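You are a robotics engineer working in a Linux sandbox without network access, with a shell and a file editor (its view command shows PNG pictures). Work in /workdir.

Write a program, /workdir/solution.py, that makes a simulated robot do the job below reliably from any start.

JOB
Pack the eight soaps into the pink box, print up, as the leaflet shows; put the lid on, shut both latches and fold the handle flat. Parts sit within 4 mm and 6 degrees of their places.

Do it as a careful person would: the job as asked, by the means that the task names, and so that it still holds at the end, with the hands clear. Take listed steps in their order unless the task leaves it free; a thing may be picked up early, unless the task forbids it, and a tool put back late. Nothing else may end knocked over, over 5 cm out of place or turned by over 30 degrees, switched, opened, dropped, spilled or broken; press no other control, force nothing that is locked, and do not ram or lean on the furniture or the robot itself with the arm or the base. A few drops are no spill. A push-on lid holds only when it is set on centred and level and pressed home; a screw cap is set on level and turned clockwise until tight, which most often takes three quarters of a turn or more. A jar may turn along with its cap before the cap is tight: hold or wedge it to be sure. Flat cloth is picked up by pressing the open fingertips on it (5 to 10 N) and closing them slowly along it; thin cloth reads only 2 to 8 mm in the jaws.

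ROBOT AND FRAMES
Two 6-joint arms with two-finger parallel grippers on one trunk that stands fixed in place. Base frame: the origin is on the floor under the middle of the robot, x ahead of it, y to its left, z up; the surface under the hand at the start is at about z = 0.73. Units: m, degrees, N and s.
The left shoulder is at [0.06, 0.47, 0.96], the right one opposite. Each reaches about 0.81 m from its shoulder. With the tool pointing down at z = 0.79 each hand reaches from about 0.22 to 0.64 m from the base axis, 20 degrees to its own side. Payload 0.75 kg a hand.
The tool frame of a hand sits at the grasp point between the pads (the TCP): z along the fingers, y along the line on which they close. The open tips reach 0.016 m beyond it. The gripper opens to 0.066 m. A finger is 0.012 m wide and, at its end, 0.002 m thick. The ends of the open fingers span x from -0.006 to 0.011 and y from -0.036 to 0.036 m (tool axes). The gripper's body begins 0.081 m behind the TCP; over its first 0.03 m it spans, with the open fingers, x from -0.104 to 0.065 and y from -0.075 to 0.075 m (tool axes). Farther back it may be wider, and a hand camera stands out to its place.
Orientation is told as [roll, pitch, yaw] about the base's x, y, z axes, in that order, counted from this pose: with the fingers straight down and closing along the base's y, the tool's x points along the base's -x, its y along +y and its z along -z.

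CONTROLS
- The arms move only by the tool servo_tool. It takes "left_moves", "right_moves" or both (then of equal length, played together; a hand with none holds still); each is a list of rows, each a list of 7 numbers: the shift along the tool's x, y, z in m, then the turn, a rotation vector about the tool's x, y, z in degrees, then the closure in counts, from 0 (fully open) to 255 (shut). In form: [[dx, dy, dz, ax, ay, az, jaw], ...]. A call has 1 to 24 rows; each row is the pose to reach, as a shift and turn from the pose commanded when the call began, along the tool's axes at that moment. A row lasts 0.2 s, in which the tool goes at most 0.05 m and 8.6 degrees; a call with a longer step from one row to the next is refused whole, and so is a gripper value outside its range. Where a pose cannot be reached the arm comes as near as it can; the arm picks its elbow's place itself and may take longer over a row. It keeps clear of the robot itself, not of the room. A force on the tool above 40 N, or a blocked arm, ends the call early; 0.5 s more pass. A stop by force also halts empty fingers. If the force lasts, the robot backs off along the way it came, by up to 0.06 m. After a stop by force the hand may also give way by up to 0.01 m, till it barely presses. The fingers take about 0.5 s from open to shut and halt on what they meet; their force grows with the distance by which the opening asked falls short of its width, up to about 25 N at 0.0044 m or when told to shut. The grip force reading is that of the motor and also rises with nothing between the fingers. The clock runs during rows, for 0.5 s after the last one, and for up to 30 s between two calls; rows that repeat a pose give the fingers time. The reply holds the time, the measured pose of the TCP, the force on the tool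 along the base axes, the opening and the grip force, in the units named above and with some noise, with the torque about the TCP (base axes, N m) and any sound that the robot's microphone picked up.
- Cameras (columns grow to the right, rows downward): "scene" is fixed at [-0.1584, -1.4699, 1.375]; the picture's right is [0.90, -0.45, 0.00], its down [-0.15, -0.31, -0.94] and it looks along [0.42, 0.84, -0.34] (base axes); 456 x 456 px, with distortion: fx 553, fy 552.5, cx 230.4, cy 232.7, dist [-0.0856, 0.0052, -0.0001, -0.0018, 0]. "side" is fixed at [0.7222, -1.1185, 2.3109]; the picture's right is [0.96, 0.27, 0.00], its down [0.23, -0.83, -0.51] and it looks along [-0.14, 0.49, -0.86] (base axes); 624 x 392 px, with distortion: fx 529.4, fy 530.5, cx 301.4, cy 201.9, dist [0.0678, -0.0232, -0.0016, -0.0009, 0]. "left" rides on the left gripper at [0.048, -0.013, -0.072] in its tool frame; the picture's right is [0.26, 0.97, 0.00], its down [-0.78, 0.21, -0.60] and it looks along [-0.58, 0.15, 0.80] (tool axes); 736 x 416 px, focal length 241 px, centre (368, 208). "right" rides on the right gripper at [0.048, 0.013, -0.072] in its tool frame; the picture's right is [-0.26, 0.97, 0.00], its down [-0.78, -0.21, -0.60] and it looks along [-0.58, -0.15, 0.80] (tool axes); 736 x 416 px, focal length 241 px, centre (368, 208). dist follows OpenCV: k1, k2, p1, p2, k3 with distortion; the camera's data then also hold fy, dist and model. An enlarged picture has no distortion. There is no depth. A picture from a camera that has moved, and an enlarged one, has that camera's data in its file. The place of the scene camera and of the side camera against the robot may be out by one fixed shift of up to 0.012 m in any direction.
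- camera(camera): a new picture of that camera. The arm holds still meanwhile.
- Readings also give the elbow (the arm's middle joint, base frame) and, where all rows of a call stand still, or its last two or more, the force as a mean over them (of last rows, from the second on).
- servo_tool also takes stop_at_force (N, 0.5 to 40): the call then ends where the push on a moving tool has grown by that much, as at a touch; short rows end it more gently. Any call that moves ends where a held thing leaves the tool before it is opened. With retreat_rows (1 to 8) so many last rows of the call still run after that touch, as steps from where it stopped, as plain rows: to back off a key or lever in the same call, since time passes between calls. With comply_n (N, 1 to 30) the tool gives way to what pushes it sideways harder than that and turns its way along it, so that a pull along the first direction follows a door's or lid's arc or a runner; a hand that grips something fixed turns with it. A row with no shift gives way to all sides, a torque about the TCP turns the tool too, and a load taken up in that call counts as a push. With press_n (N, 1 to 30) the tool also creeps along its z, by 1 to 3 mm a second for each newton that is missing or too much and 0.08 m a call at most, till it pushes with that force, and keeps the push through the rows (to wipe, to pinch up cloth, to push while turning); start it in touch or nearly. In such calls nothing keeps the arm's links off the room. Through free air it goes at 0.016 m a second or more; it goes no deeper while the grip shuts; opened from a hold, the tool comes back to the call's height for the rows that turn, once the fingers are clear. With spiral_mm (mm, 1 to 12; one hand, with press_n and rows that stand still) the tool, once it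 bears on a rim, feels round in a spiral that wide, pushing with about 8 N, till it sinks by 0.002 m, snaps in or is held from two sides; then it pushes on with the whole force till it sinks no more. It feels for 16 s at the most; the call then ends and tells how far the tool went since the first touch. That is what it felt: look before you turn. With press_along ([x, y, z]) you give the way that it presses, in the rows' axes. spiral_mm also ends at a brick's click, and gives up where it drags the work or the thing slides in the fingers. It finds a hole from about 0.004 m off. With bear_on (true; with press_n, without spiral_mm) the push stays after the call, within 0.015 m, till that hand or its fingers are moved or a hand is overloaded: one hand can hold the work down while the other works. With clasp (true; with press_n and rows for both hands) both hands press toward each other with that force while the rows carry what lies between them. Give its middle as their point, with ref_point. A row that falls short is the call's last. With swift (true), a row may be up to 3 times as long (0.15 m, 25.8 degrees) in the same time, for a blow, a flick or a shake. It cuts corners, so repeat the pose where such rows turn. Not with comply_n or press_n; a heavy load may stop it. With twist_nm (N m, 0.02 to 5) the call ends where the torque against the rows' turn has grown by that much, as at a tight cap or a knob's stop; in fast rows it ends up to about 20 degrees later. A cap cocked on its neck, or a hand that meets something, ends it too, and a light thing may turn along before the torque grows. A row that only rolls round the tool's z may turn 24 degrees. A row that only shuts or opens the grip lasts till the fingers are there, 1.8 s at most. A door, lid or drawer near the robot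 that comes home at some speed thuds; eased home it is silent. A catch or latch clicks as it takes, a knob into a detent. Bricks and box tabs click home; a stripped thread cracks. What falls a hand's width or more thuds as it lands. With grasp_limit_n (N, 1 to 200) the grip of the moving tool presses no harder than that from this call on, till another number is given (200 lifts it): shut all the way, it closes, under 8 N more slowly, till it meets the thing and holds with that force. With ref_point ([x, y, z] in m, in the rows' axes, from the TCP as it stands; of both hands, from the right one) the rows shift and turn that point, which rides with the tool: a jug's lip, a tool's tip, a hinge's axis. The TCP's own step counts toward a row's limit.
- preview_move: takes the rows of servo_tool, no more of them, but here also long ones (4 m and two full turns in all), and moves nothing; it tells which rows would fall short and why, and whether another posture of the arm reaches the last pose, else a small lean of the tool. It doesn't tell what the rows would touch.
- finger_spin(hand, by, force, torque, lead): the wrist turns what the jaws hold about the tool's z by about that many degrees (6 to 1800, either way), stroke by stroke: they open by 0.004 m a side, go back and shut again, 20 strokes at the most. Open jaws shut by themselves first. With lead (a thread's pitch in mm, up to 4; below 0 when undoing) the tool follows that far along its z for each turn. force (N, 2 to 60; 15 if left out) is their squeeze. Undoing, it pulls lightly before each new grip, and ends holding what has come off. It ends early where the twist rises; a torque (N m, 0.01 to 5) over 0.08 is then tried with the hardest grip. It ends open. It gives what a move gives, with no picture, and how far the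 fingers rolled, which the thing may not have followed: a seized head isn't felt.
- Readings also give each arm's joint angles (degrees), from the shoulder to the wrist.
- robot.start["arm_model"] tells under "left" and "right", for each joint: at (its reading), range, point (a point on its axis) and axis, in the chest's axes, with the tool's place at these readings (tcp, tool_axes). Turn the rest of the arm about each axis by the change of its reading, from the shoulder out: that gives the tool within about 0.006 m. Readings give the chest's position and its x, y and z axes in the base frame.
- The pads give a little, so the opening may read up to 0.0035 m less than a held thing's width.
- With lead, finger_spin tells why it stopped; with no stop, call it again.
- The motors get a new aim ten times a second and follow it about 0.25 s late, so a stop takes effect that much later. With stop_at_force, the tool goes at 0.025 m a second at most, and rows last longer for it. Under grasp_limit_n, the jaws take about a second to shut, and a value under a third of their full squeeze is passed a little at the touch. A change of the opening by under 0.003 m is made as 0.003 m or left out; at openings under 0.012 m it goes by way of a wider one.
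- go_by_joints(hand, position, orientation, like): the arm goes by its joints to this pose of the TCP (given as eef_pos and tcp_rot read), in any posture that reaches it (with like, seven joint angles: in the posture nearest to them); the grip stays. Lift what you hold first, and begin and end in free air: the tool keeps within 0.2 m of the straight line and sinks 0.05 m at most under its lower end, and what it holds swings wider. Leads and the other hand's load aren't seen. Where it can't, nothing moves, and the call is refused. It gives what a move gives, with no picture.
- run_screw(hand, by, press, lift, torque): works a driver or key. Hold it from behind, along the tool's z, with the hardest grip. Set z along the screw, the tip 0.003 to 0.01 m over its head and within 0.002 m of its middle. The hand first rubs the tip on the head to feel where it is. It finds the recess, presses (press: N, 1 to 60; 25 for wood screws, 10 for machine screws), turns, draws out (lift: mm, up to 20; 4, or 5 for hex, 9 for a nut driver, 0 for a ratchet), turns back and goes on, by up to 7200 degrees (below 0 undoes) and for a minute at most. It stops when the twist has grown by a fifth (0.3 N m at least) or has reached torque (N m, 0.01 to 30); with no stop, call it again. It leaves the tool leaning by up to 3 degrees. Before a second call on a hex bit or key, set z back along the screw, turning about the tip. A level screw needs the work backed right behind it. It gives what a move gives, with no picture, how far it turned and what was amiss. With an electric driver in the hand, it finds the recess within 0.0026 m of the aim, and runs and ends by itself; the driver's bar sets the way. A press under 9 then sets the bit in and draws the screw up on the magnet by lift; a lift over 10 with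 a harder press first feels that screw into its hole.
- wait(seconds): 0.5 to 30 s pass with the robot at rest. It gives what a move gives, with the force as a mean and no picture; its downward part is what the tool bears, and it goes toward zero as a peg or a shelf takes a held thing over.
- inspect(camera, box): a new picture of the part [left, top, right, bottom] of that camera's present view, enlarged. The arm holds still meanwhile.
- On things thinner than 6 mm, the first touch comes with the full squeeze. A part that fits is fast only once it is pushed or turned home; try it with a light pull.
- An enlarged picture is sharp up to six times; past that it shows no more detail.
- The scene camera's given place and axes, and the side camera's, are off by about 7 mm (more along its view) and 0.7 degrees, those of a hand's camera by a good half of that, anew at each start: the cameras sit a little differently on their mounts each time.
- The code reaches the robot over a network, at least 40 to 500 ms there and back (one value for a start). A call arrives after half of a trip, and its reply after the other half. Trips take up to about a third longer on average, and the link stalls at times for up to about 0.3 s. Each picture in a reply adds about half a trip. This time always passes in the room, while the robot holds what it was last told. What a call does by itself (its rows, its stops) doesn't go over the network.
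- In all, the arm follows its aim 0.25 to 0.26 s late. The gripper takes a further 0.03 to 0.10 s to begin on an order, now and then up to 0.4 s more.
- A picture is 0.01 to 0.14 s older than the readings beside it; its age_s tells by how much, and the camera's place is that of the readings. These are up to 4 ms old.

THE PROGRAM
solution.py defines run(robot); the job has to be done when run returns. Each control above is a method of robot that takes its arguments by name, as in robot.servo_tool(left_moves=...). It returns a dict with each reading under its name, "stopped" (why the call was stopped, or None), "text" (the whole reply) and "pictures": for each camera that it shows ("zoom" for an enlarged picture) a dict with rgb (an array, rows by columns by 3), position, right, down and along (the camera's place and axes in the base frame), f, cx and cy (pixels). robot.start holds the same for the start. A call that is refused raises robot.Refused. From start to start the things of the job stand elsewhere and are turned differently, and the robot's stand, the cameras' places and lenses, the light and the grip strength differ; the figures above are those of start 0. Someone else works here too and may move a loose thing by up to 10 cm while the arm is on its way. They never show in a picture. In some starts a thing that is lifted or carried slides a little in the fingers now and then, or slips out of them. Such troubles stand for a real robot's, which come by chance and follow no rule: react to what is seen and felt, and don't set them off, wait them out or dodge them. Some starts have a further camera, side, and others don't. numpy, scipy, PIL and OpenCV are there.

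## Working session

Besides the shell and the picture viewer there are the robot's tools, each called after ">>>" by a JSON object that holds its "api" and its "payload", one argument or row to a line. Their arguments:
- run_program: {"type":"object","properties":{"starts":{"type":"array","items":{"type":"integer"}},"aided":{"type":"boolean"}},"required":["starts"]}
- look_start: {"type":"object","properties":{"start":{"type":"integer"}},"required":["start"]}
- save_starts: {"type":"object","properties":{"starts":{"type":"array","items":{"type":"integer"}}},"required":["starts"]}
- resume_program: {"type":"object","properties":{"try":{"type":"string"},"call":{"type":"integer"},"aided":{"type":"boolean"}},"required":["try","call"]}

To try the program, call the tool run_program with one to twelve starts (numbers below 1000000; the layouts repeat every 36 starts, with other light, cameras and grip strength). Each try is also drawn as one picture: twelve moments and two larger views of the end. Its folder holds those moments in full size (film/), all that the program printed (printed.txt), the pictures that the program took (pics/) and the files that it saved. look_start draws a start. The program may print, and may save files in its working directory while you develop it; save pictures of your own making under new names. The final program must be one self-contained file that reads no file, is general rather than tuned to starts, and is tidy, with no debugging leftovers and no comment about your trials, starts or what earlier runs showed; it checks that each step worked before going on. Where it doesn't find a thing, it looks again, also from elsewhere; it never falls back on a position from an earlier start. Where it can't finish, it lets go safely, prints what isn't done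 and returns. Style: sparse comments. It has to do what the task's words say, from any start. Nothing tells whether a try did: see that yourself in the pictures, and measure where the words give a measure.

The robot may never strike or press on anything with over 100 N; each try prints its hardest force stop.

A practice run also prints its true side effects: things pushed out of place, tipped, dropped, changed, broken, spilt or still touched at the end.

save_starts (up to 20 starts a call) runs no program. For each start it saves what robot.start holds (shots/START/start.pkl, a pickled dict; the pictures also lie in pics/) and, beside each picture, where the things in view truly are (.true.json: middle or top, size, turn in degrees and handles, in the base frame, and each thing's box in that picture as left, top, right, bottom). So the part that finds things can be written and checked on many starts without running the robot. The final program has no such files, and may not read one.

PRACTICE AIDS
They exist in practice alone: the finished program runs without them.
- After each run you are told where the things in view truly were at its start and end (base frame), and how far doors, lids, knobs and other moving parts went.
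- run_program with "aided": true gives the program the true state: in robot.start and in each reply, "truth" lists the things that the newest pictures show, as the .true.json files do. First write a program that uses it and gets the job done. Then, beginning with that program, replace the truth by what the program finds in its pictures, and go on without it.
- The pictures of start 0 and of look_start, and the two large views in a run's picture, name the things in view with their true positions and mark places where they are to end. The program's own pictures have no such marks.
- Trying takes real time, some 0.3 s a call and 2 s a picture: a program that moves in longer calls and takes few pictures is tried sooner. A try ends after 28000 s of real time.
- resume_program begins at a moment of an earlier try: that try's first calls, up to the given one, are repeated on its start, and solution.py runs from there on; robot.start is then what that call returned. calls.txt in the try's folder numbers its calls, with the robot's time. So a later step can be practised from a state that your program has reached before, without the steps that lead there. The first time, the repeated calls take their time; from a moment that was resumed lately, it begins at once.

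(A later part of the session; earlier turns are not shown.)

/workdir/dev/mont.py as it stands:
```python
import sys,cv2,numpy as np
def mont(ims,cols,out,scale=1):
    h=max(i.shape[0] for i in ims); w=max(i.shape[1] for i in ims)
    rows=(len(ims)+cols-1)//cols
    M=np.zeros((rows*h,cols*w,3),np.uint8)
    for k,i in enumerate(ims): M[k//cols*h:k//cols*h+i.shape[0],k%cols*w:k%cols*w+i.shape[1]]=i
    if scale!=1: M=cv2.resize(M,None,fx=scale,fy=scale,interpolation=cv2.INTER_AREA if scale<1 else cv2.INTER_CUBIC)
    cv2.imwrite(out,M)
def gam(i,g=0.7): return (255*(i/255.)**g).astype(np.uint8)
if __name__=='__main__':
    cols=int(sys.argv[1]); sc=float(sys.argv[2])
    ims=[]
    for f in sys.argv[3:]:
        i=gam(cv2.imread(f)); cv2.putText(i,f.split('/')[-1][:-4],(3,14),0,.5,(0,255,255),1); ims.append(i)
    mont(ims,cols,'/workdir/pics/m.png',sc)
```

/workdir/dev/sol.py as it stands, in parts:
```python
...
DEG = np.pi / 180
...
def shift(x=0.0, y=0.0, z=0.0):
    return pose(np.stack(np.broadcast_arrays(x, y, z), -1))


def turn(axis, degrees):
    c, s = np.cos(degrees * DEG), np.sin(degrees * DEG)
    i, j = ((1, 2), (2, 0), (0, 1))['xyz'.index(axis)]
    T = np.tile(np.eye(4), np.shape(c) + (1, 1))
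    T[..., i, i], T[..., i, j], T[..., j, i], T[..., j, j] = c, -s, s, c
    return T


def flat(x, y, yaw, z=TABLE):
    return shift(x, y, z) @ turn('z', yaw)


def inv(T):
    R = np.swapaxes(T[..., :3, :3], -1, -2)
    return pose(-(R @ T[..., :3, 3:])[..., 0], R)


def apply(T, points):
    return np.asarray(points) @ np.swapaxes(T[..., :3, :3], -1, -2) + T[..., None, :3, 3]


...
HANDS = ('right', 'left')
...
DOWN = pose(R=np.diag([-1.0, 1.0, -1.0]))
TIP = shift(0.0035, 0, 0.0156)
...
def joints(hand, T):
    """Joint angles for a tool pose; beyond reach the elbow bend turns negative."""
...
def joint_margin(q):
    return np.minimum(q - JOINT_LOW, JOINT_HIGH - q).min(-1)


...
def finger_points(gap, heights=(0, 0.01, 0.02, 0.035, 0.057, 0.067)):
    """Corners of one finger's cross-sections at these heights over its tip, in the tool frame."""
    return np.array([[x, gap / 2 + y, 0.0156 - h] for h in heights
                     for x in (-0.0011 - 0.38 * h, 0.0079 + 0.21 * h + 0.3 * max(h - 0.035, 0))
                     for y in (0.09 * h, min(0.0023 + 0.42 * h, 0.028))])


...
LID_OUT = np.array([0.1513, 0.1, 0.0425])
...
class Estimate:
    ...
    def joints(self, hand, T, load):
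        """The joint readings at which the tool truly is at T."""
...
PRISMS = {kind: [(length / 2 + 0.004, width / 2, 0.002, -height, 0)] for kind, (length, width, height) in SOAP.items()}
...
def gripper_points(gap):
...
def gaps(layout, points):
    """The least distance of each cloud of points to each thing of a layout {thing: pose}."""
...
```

>>> {"api": "resume_program", "payload": {
  "try": "015_start4",
  "call": 447,
  "aided": true
}}

```text
start 4: the program ran to its end; ended at 767 s after 25 calls; force stops 0; side effects: none; picture: runs/016_start4/film.png
truly, at the start (base frame, m): storage box middle [0.468, -0.27, 0.805], turned 104.0 degrees; soap pack middle [0.291, 0.196, 0.747], turned -96.0 degrees; soap pack middle [0.477, -0.015, 0.747], turned -96.0 degrees; soap pack middle [0.586, 0.16, 0.745], turned -129.0 degrees; soap pack middle [0.302, 0.013, 0.752], turned 83.0 degrees; soap pack middle [0.482, 0.163, 0.752], turned -90.0 degrees; soap pack middle [0.386, 0.005, 0.747], turned -88.0 degrees; soap pack middle [0.581, 0.008, 0.747], turned -103.0 degrees; soap pack middle [0.378, 0.165, 0.745], turned -95.0 degrees; soap box lid middle [0.467, -0.631, 0.741], turned -176.0 degrees; pink box left latch middle [0.506, -0.421, 0.841], turned to 168.0 degrees (shut 0.0, open 168.0); soap lid carry handle middle [0.467, -0.631, 0.773], turned to 90.0 degrees (shut 0.0, open 90.0)
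truly, at the end (base frame, m): storage box middle [0.464, -0.268, 0.805], turned 102.0 degrees; soap box lid middle [0.462, -0.266, 0.88], turned 102.0 degrees; soap lid carry handle middle [0.465, -0.265, 0.912], turned to 81.3 degrees (shut 0.0, open 90.0); pink box left latch middle [0.498, -0.427, 0.87], turned to 0.0 degrees (shut 0.0, open 168.0)
truly, parts that move: pink box left latch turns from 0 (shut) to 168 (open) degrees: 168 at the start, -0 to 168 on the way, 0 at the end; soap lid carry handle turns from 0 (shut) to 90 (open) degrees: 90 at the start, 81.3 to 90 on the way, 81.3 at the end
look q [-24.5542  34.0529  51.4392  58.0344 115.7368 -28.0928] [0.111  0.0989 0.4221]
   [3] r sees   
corr [-0.0319 -0.0234  0.0038 -0.0642 -0.0537 -0.0209]
   [5] r sees   
hover [ 2.1  4.3 -1.5] [-6.   2.7  1.5] [('ll', 106.7), ('ch', 81.3), [0.468, -0.27, 104.0]]
   [7] r sees   
under [ 0.5  2.3 -4.6] [ 5.3 -1.3 -3.4] [('ll', 106.7), ('ch', 81.3), [0.468, -0.27, 104.0]]
   [9] r sees   
arc 110 [ 3.2 -5.2 -4. ] [ 7.1 -6.1 -4.6] [('ll', 76.5), ('ch', 81.3), [0.465, -0.268, 103.0]]
   [11] r sees   
arc 80 [-3.7 -6.5 -5.4] [-0.4 -3.3 -2.5] [('ll', 58.5), ('ch', 81.3), [0.464, -0.267, 103.0]]
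   [13] r sees   
arc 50 [-4.4 -4.7 -3.9] [ 1.4  0.1 -2.4] [('ll', 34.7), ('ch', 81.3), [0.464, -0.267, 103.0]]
   [15] r sees   
arc 25 [-2.8 -1.3 -3.2] [ 5.3 -2.1 -2. ] [('ll', 14.7), ('ch', 81.3), [0.464, -0.267, 103.0]]
   [16] ! heard: click
   [17] r sees   
push 0.012 [ 0.7 -2.1 -7. ] [ 6.1 -5.7 -6.2] [('ll', -0.0), ('ch', 81.3), [0.464, -0.267, 103.0]]
   [19] r sees   
out [-2.9 -4.3  5. ] [-5.5  2.   0.7] [('ll', 0.0), ('ch', 81.3), [0.464, -0.268, 102.0]]
look q [-24.5387  34.0736  51.4981  58.0316 115.7196 -28.1088] [0.111  0.0989 0.4221]
   [21] r sees   
corr [-0.0331  0.0325  0.2103 -0.0997  0.0268 -0.0387]
zoom 22
look q [ 1.2338 64.222  57.7952 23.1628 99.7997 -4.5996] [0.1874 0.1509 0.3491]
   [24] r sees l1.00  
corr [-2.3076 -1.8079 -0.4169  0.1969  0.0015  0.0462]
zoom 25
saved one.pkl at call 25
```

```bash
cd /workdir && python dev/lg.py 016 2 1 3 15 17 22 24 25
```

```text
(no output)
```

View /workdir/pics/m.png

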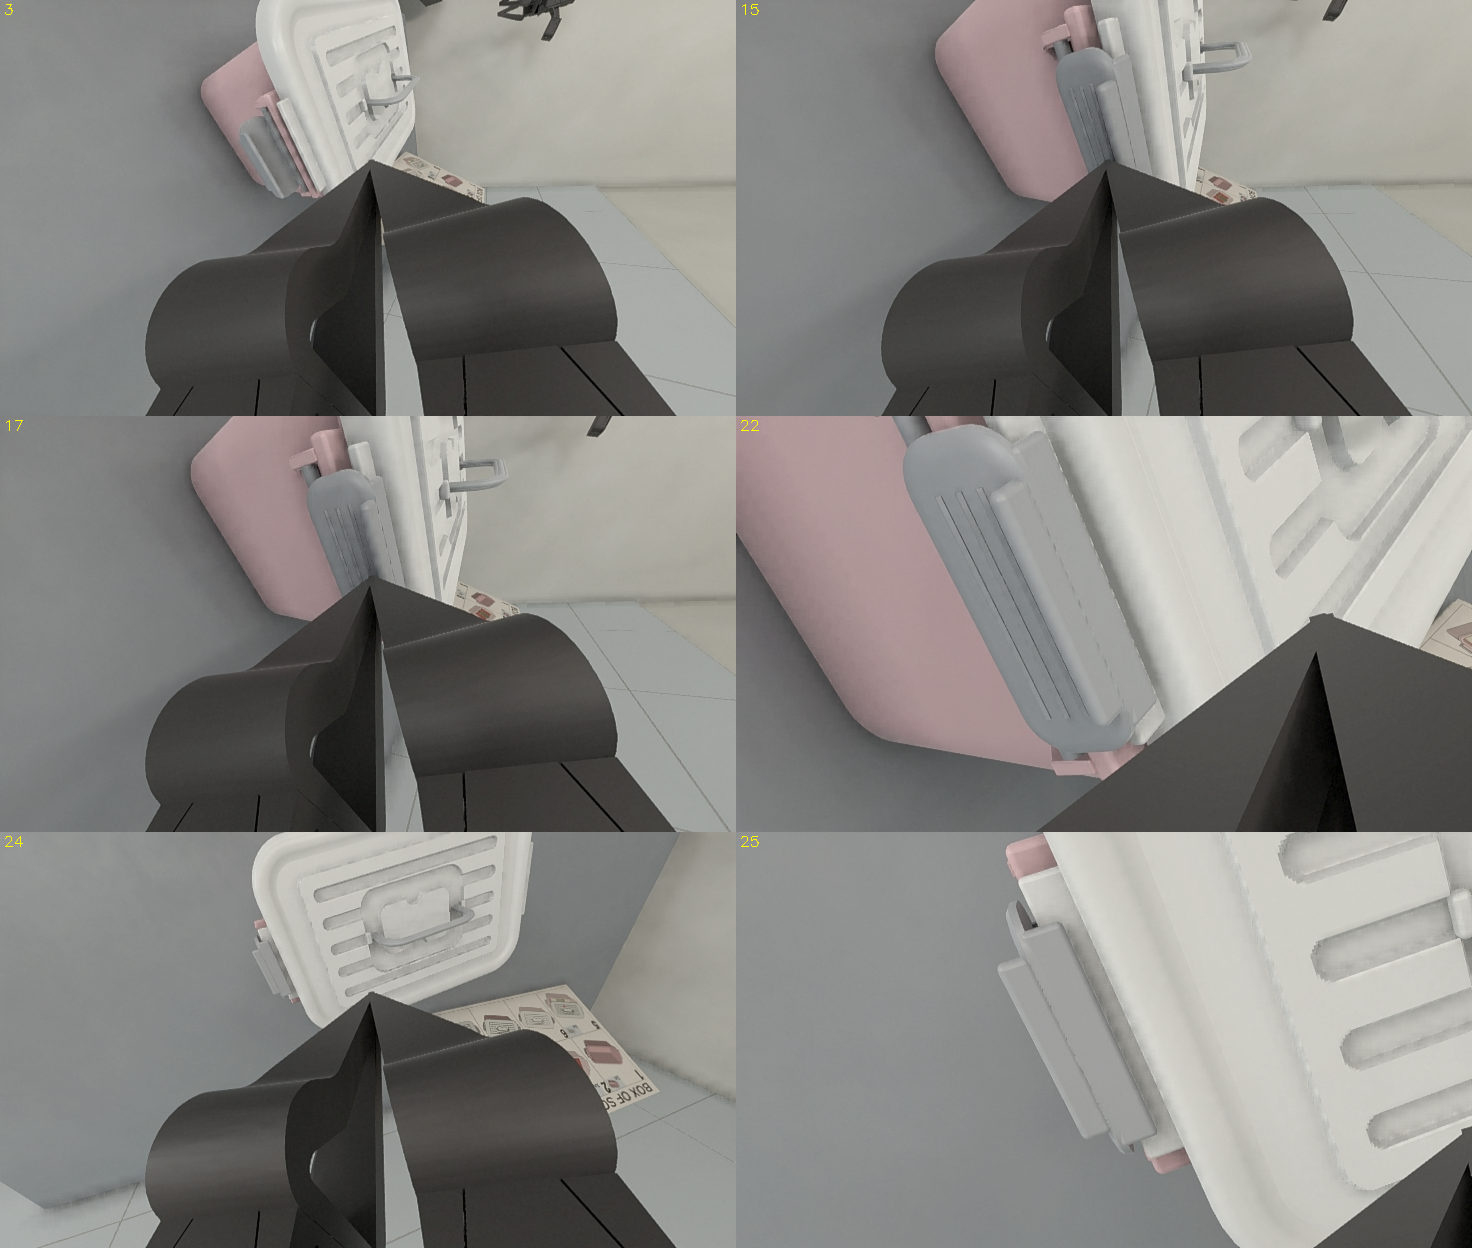

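```bash
cd /workdir && cat > dev/t_reach.py <<'E'
from lg import *
PRISMS['x']=[(0.1606,0.046,0,0.121,0.137),(0.161,0.039,0,0.139,0.149),(*LID_OUT,0.139,0.1525),(0.125,0.075,0.02,0.139,0.16),(0.134,0.083,0.032,0,0.13),(0.058,0.005,0,0.15,0.196)]
class X: kind='x'
H=shift(.158,0,.126)
def dense(gap):
    a=finger_points(gap,np.arange(0,.068,.002)); a=a.reshape(-1,4,3); a=np.concatenate([a[:,:2]*(1-t)+a[:,2:]*t for t in np.linspace(0,1,7)]).reshape(-1,3)
    return np.vstack([a,a*[1,-1,1],gripper_points(gap)])
def tool(p,lean,swing,flip,gap,upper):
    R=turn('y',lean)@DOWN@turn('z',flip); side=np.sign(R[2,1])*upper
    S=R@turn('y',swing); p=np.array(p)-0.0045*abs(np.sin(swing*DEG))*R[:3,2]+[0,-S[1,2]*0.025,0]
    return shift(*p)@S@inv(TIP@shift(0,side*gap/2))
for name,p,leans,gap,upper in(('pull',(0.002,0,-0.023),(30,35,42,50),.03,1),('sweep',(0.003,0,-0.031),(72,78,84),.066,-1)):
    for lean in leans:
        print(name,lean,[(sw,round(float(gaps({X:np.eye(4)},apply(H@tool(p,lean,sw,90,gap,upper),dense(gap)))[0])*1000,1)) for sw in(-50,-35,-20,0,20,35,50)])
for end in (90,-90):
  for name,ps,leans,sws,gap,upper in(('pull',[(0.002,0,-0.023),(.04,0,.04)],(35,45),(0,15,-15,30,-30),.03,1),('sweep',[(0.003,0,-0.031),(.05,0,-.03),(0,0,.02)],(76,),(0,15,-15,30,-30,45,-45),.066,-1)):
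    print(end,name)
    for y in(-.2,-.25,-.3,-.355):
        row=[]
        for x,dy in itertools.product((.36,.45,.535),(-17,17)):
            best=None
            for h,lean,sw,flip in itertools.product(HANDS,leans,sws,(90,-90)):
                q=joints(h,np.stack([flat(x,y,end+dy)@H@tool(p,lean,sw,flip,gap,upper) for p in ps]))
                m=min(joint_margin(q).min(),q[:,2].min()-15)
                c=abs(sw)+(lean-leans[0])+(1000 if m<2 else 0)
                if best is None or c<best[0]: best=(c,f'{h[0]}{lean}/{sw}' if m>=2 else '---')
            row.append(best[1])
        print('  ',y,row)
E
python dev/t_reach.py
```

```text
pull 30 [(-50, -2.7), (-35, -3.0), (-20, -1.2), (0, -0.4), (20, -1.7), (35, -3.3), (50, -3.0)]
pull 35 [(-50, -2.4), (-35, -1.2), (-20, 0.3), (0, 1.2), (20, -0.1), (35, -2.5), (50, -2.1)]
pull 42 [(-50, -0.2), (-35, 0.9), (-20, 2.5), (0, 3.4), (20, 1.9), (35, -0.2), (50, -0.2)]
pull 50 [(-50, 0.6), (-35, 3.4), (-20, 4.8), (0, 5.6), (20, 4.3), (35, 2.2), (50, 0.2)]
sweep 72 [(-50, 5.3), (-35, 5.3), (-20, 5.3), (0, 5.3), (20, 5.3), (35, 5.3), (50, 5.2)]
sweep 78 [(-50, 7.1), (-35, 7.1), (-20, 7.1), (0, 7.1), (20, 7.1), (35, 7.0), (50, 7.0)]
sweep 84 [(-50, 8.6), (-35, 8.6), (-20, 8.6), (0, 8.6), (20, 8.6), (35, 8.6), (50, 8.6)]
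90 pull
   -0.2 ['l35/0', 'l35/0', 'l35/-15', 'l35/0', 'l35/30', 'l35/0']
   -0.25 ['l35/0', 'r35/0', 'l35/15', 'l35/0', 'l45/30', 'l35/0']
   -0.3 ['l35/15', 'r35/0', 'l35/30', 'r35/0', '---', 'l45/0']
   -0.355 ['r35/15', 'r35/0', 'r35/30', 'r35/0', '---', 'r35/0']
90 sweep
   -0.2 ['l76/0', 'l76/0', 'l76/15', 'l76/0', 'l76/30', 'l76/0']
   -0.25 ['l76/0', 'l76/0', 'l76/15', 'l76/0', 'l76/45', 'l76/0']
   -0.3 ['l76/15', 'l76/0', 'l76/30', 'l76/0', '---', 'l76/0']
   -0.355 ['l76/15', 'r76/15', '---', 'l76/0', '---', 'r76/15']
-90 pull
   -0.2 ['r35/0', 'r35/0', 'r35/0', 'r35/0', 'r35/0', 'r35/0']
   -0.25 ['r35/0', 'r35/0', 'r35/0', 'r35/0', 'r35/0', 'r35/0']
   -0.3 ['r35/0', 'r35/0', 'r35/0', 'r35/0', 'r35/0', 'r35/0']
   -0.355 ['r35/0', 'r35/0', 'r35/0', 'r35/0', 'r35/0', 'r35/15']
-90 sweep
   -0.2 ['r76/0', 'r76/0', 'r76/0', 'r76/0', 'r76/0', 'r76/15']
   -0.25 ['r76/0', 'r76/0', 'r76/0', 'r76/0', 'r76/0', 'r76/15']
   -0.3 ['r76/0', 'r76/0', 'r76/0', 'r76/0', 'r76/0', 'r76/15']
   -0.355 ['r76/0', 'r76/0', 'r76/0', 'r76/15', 'r76/0', 'r76/30']
```

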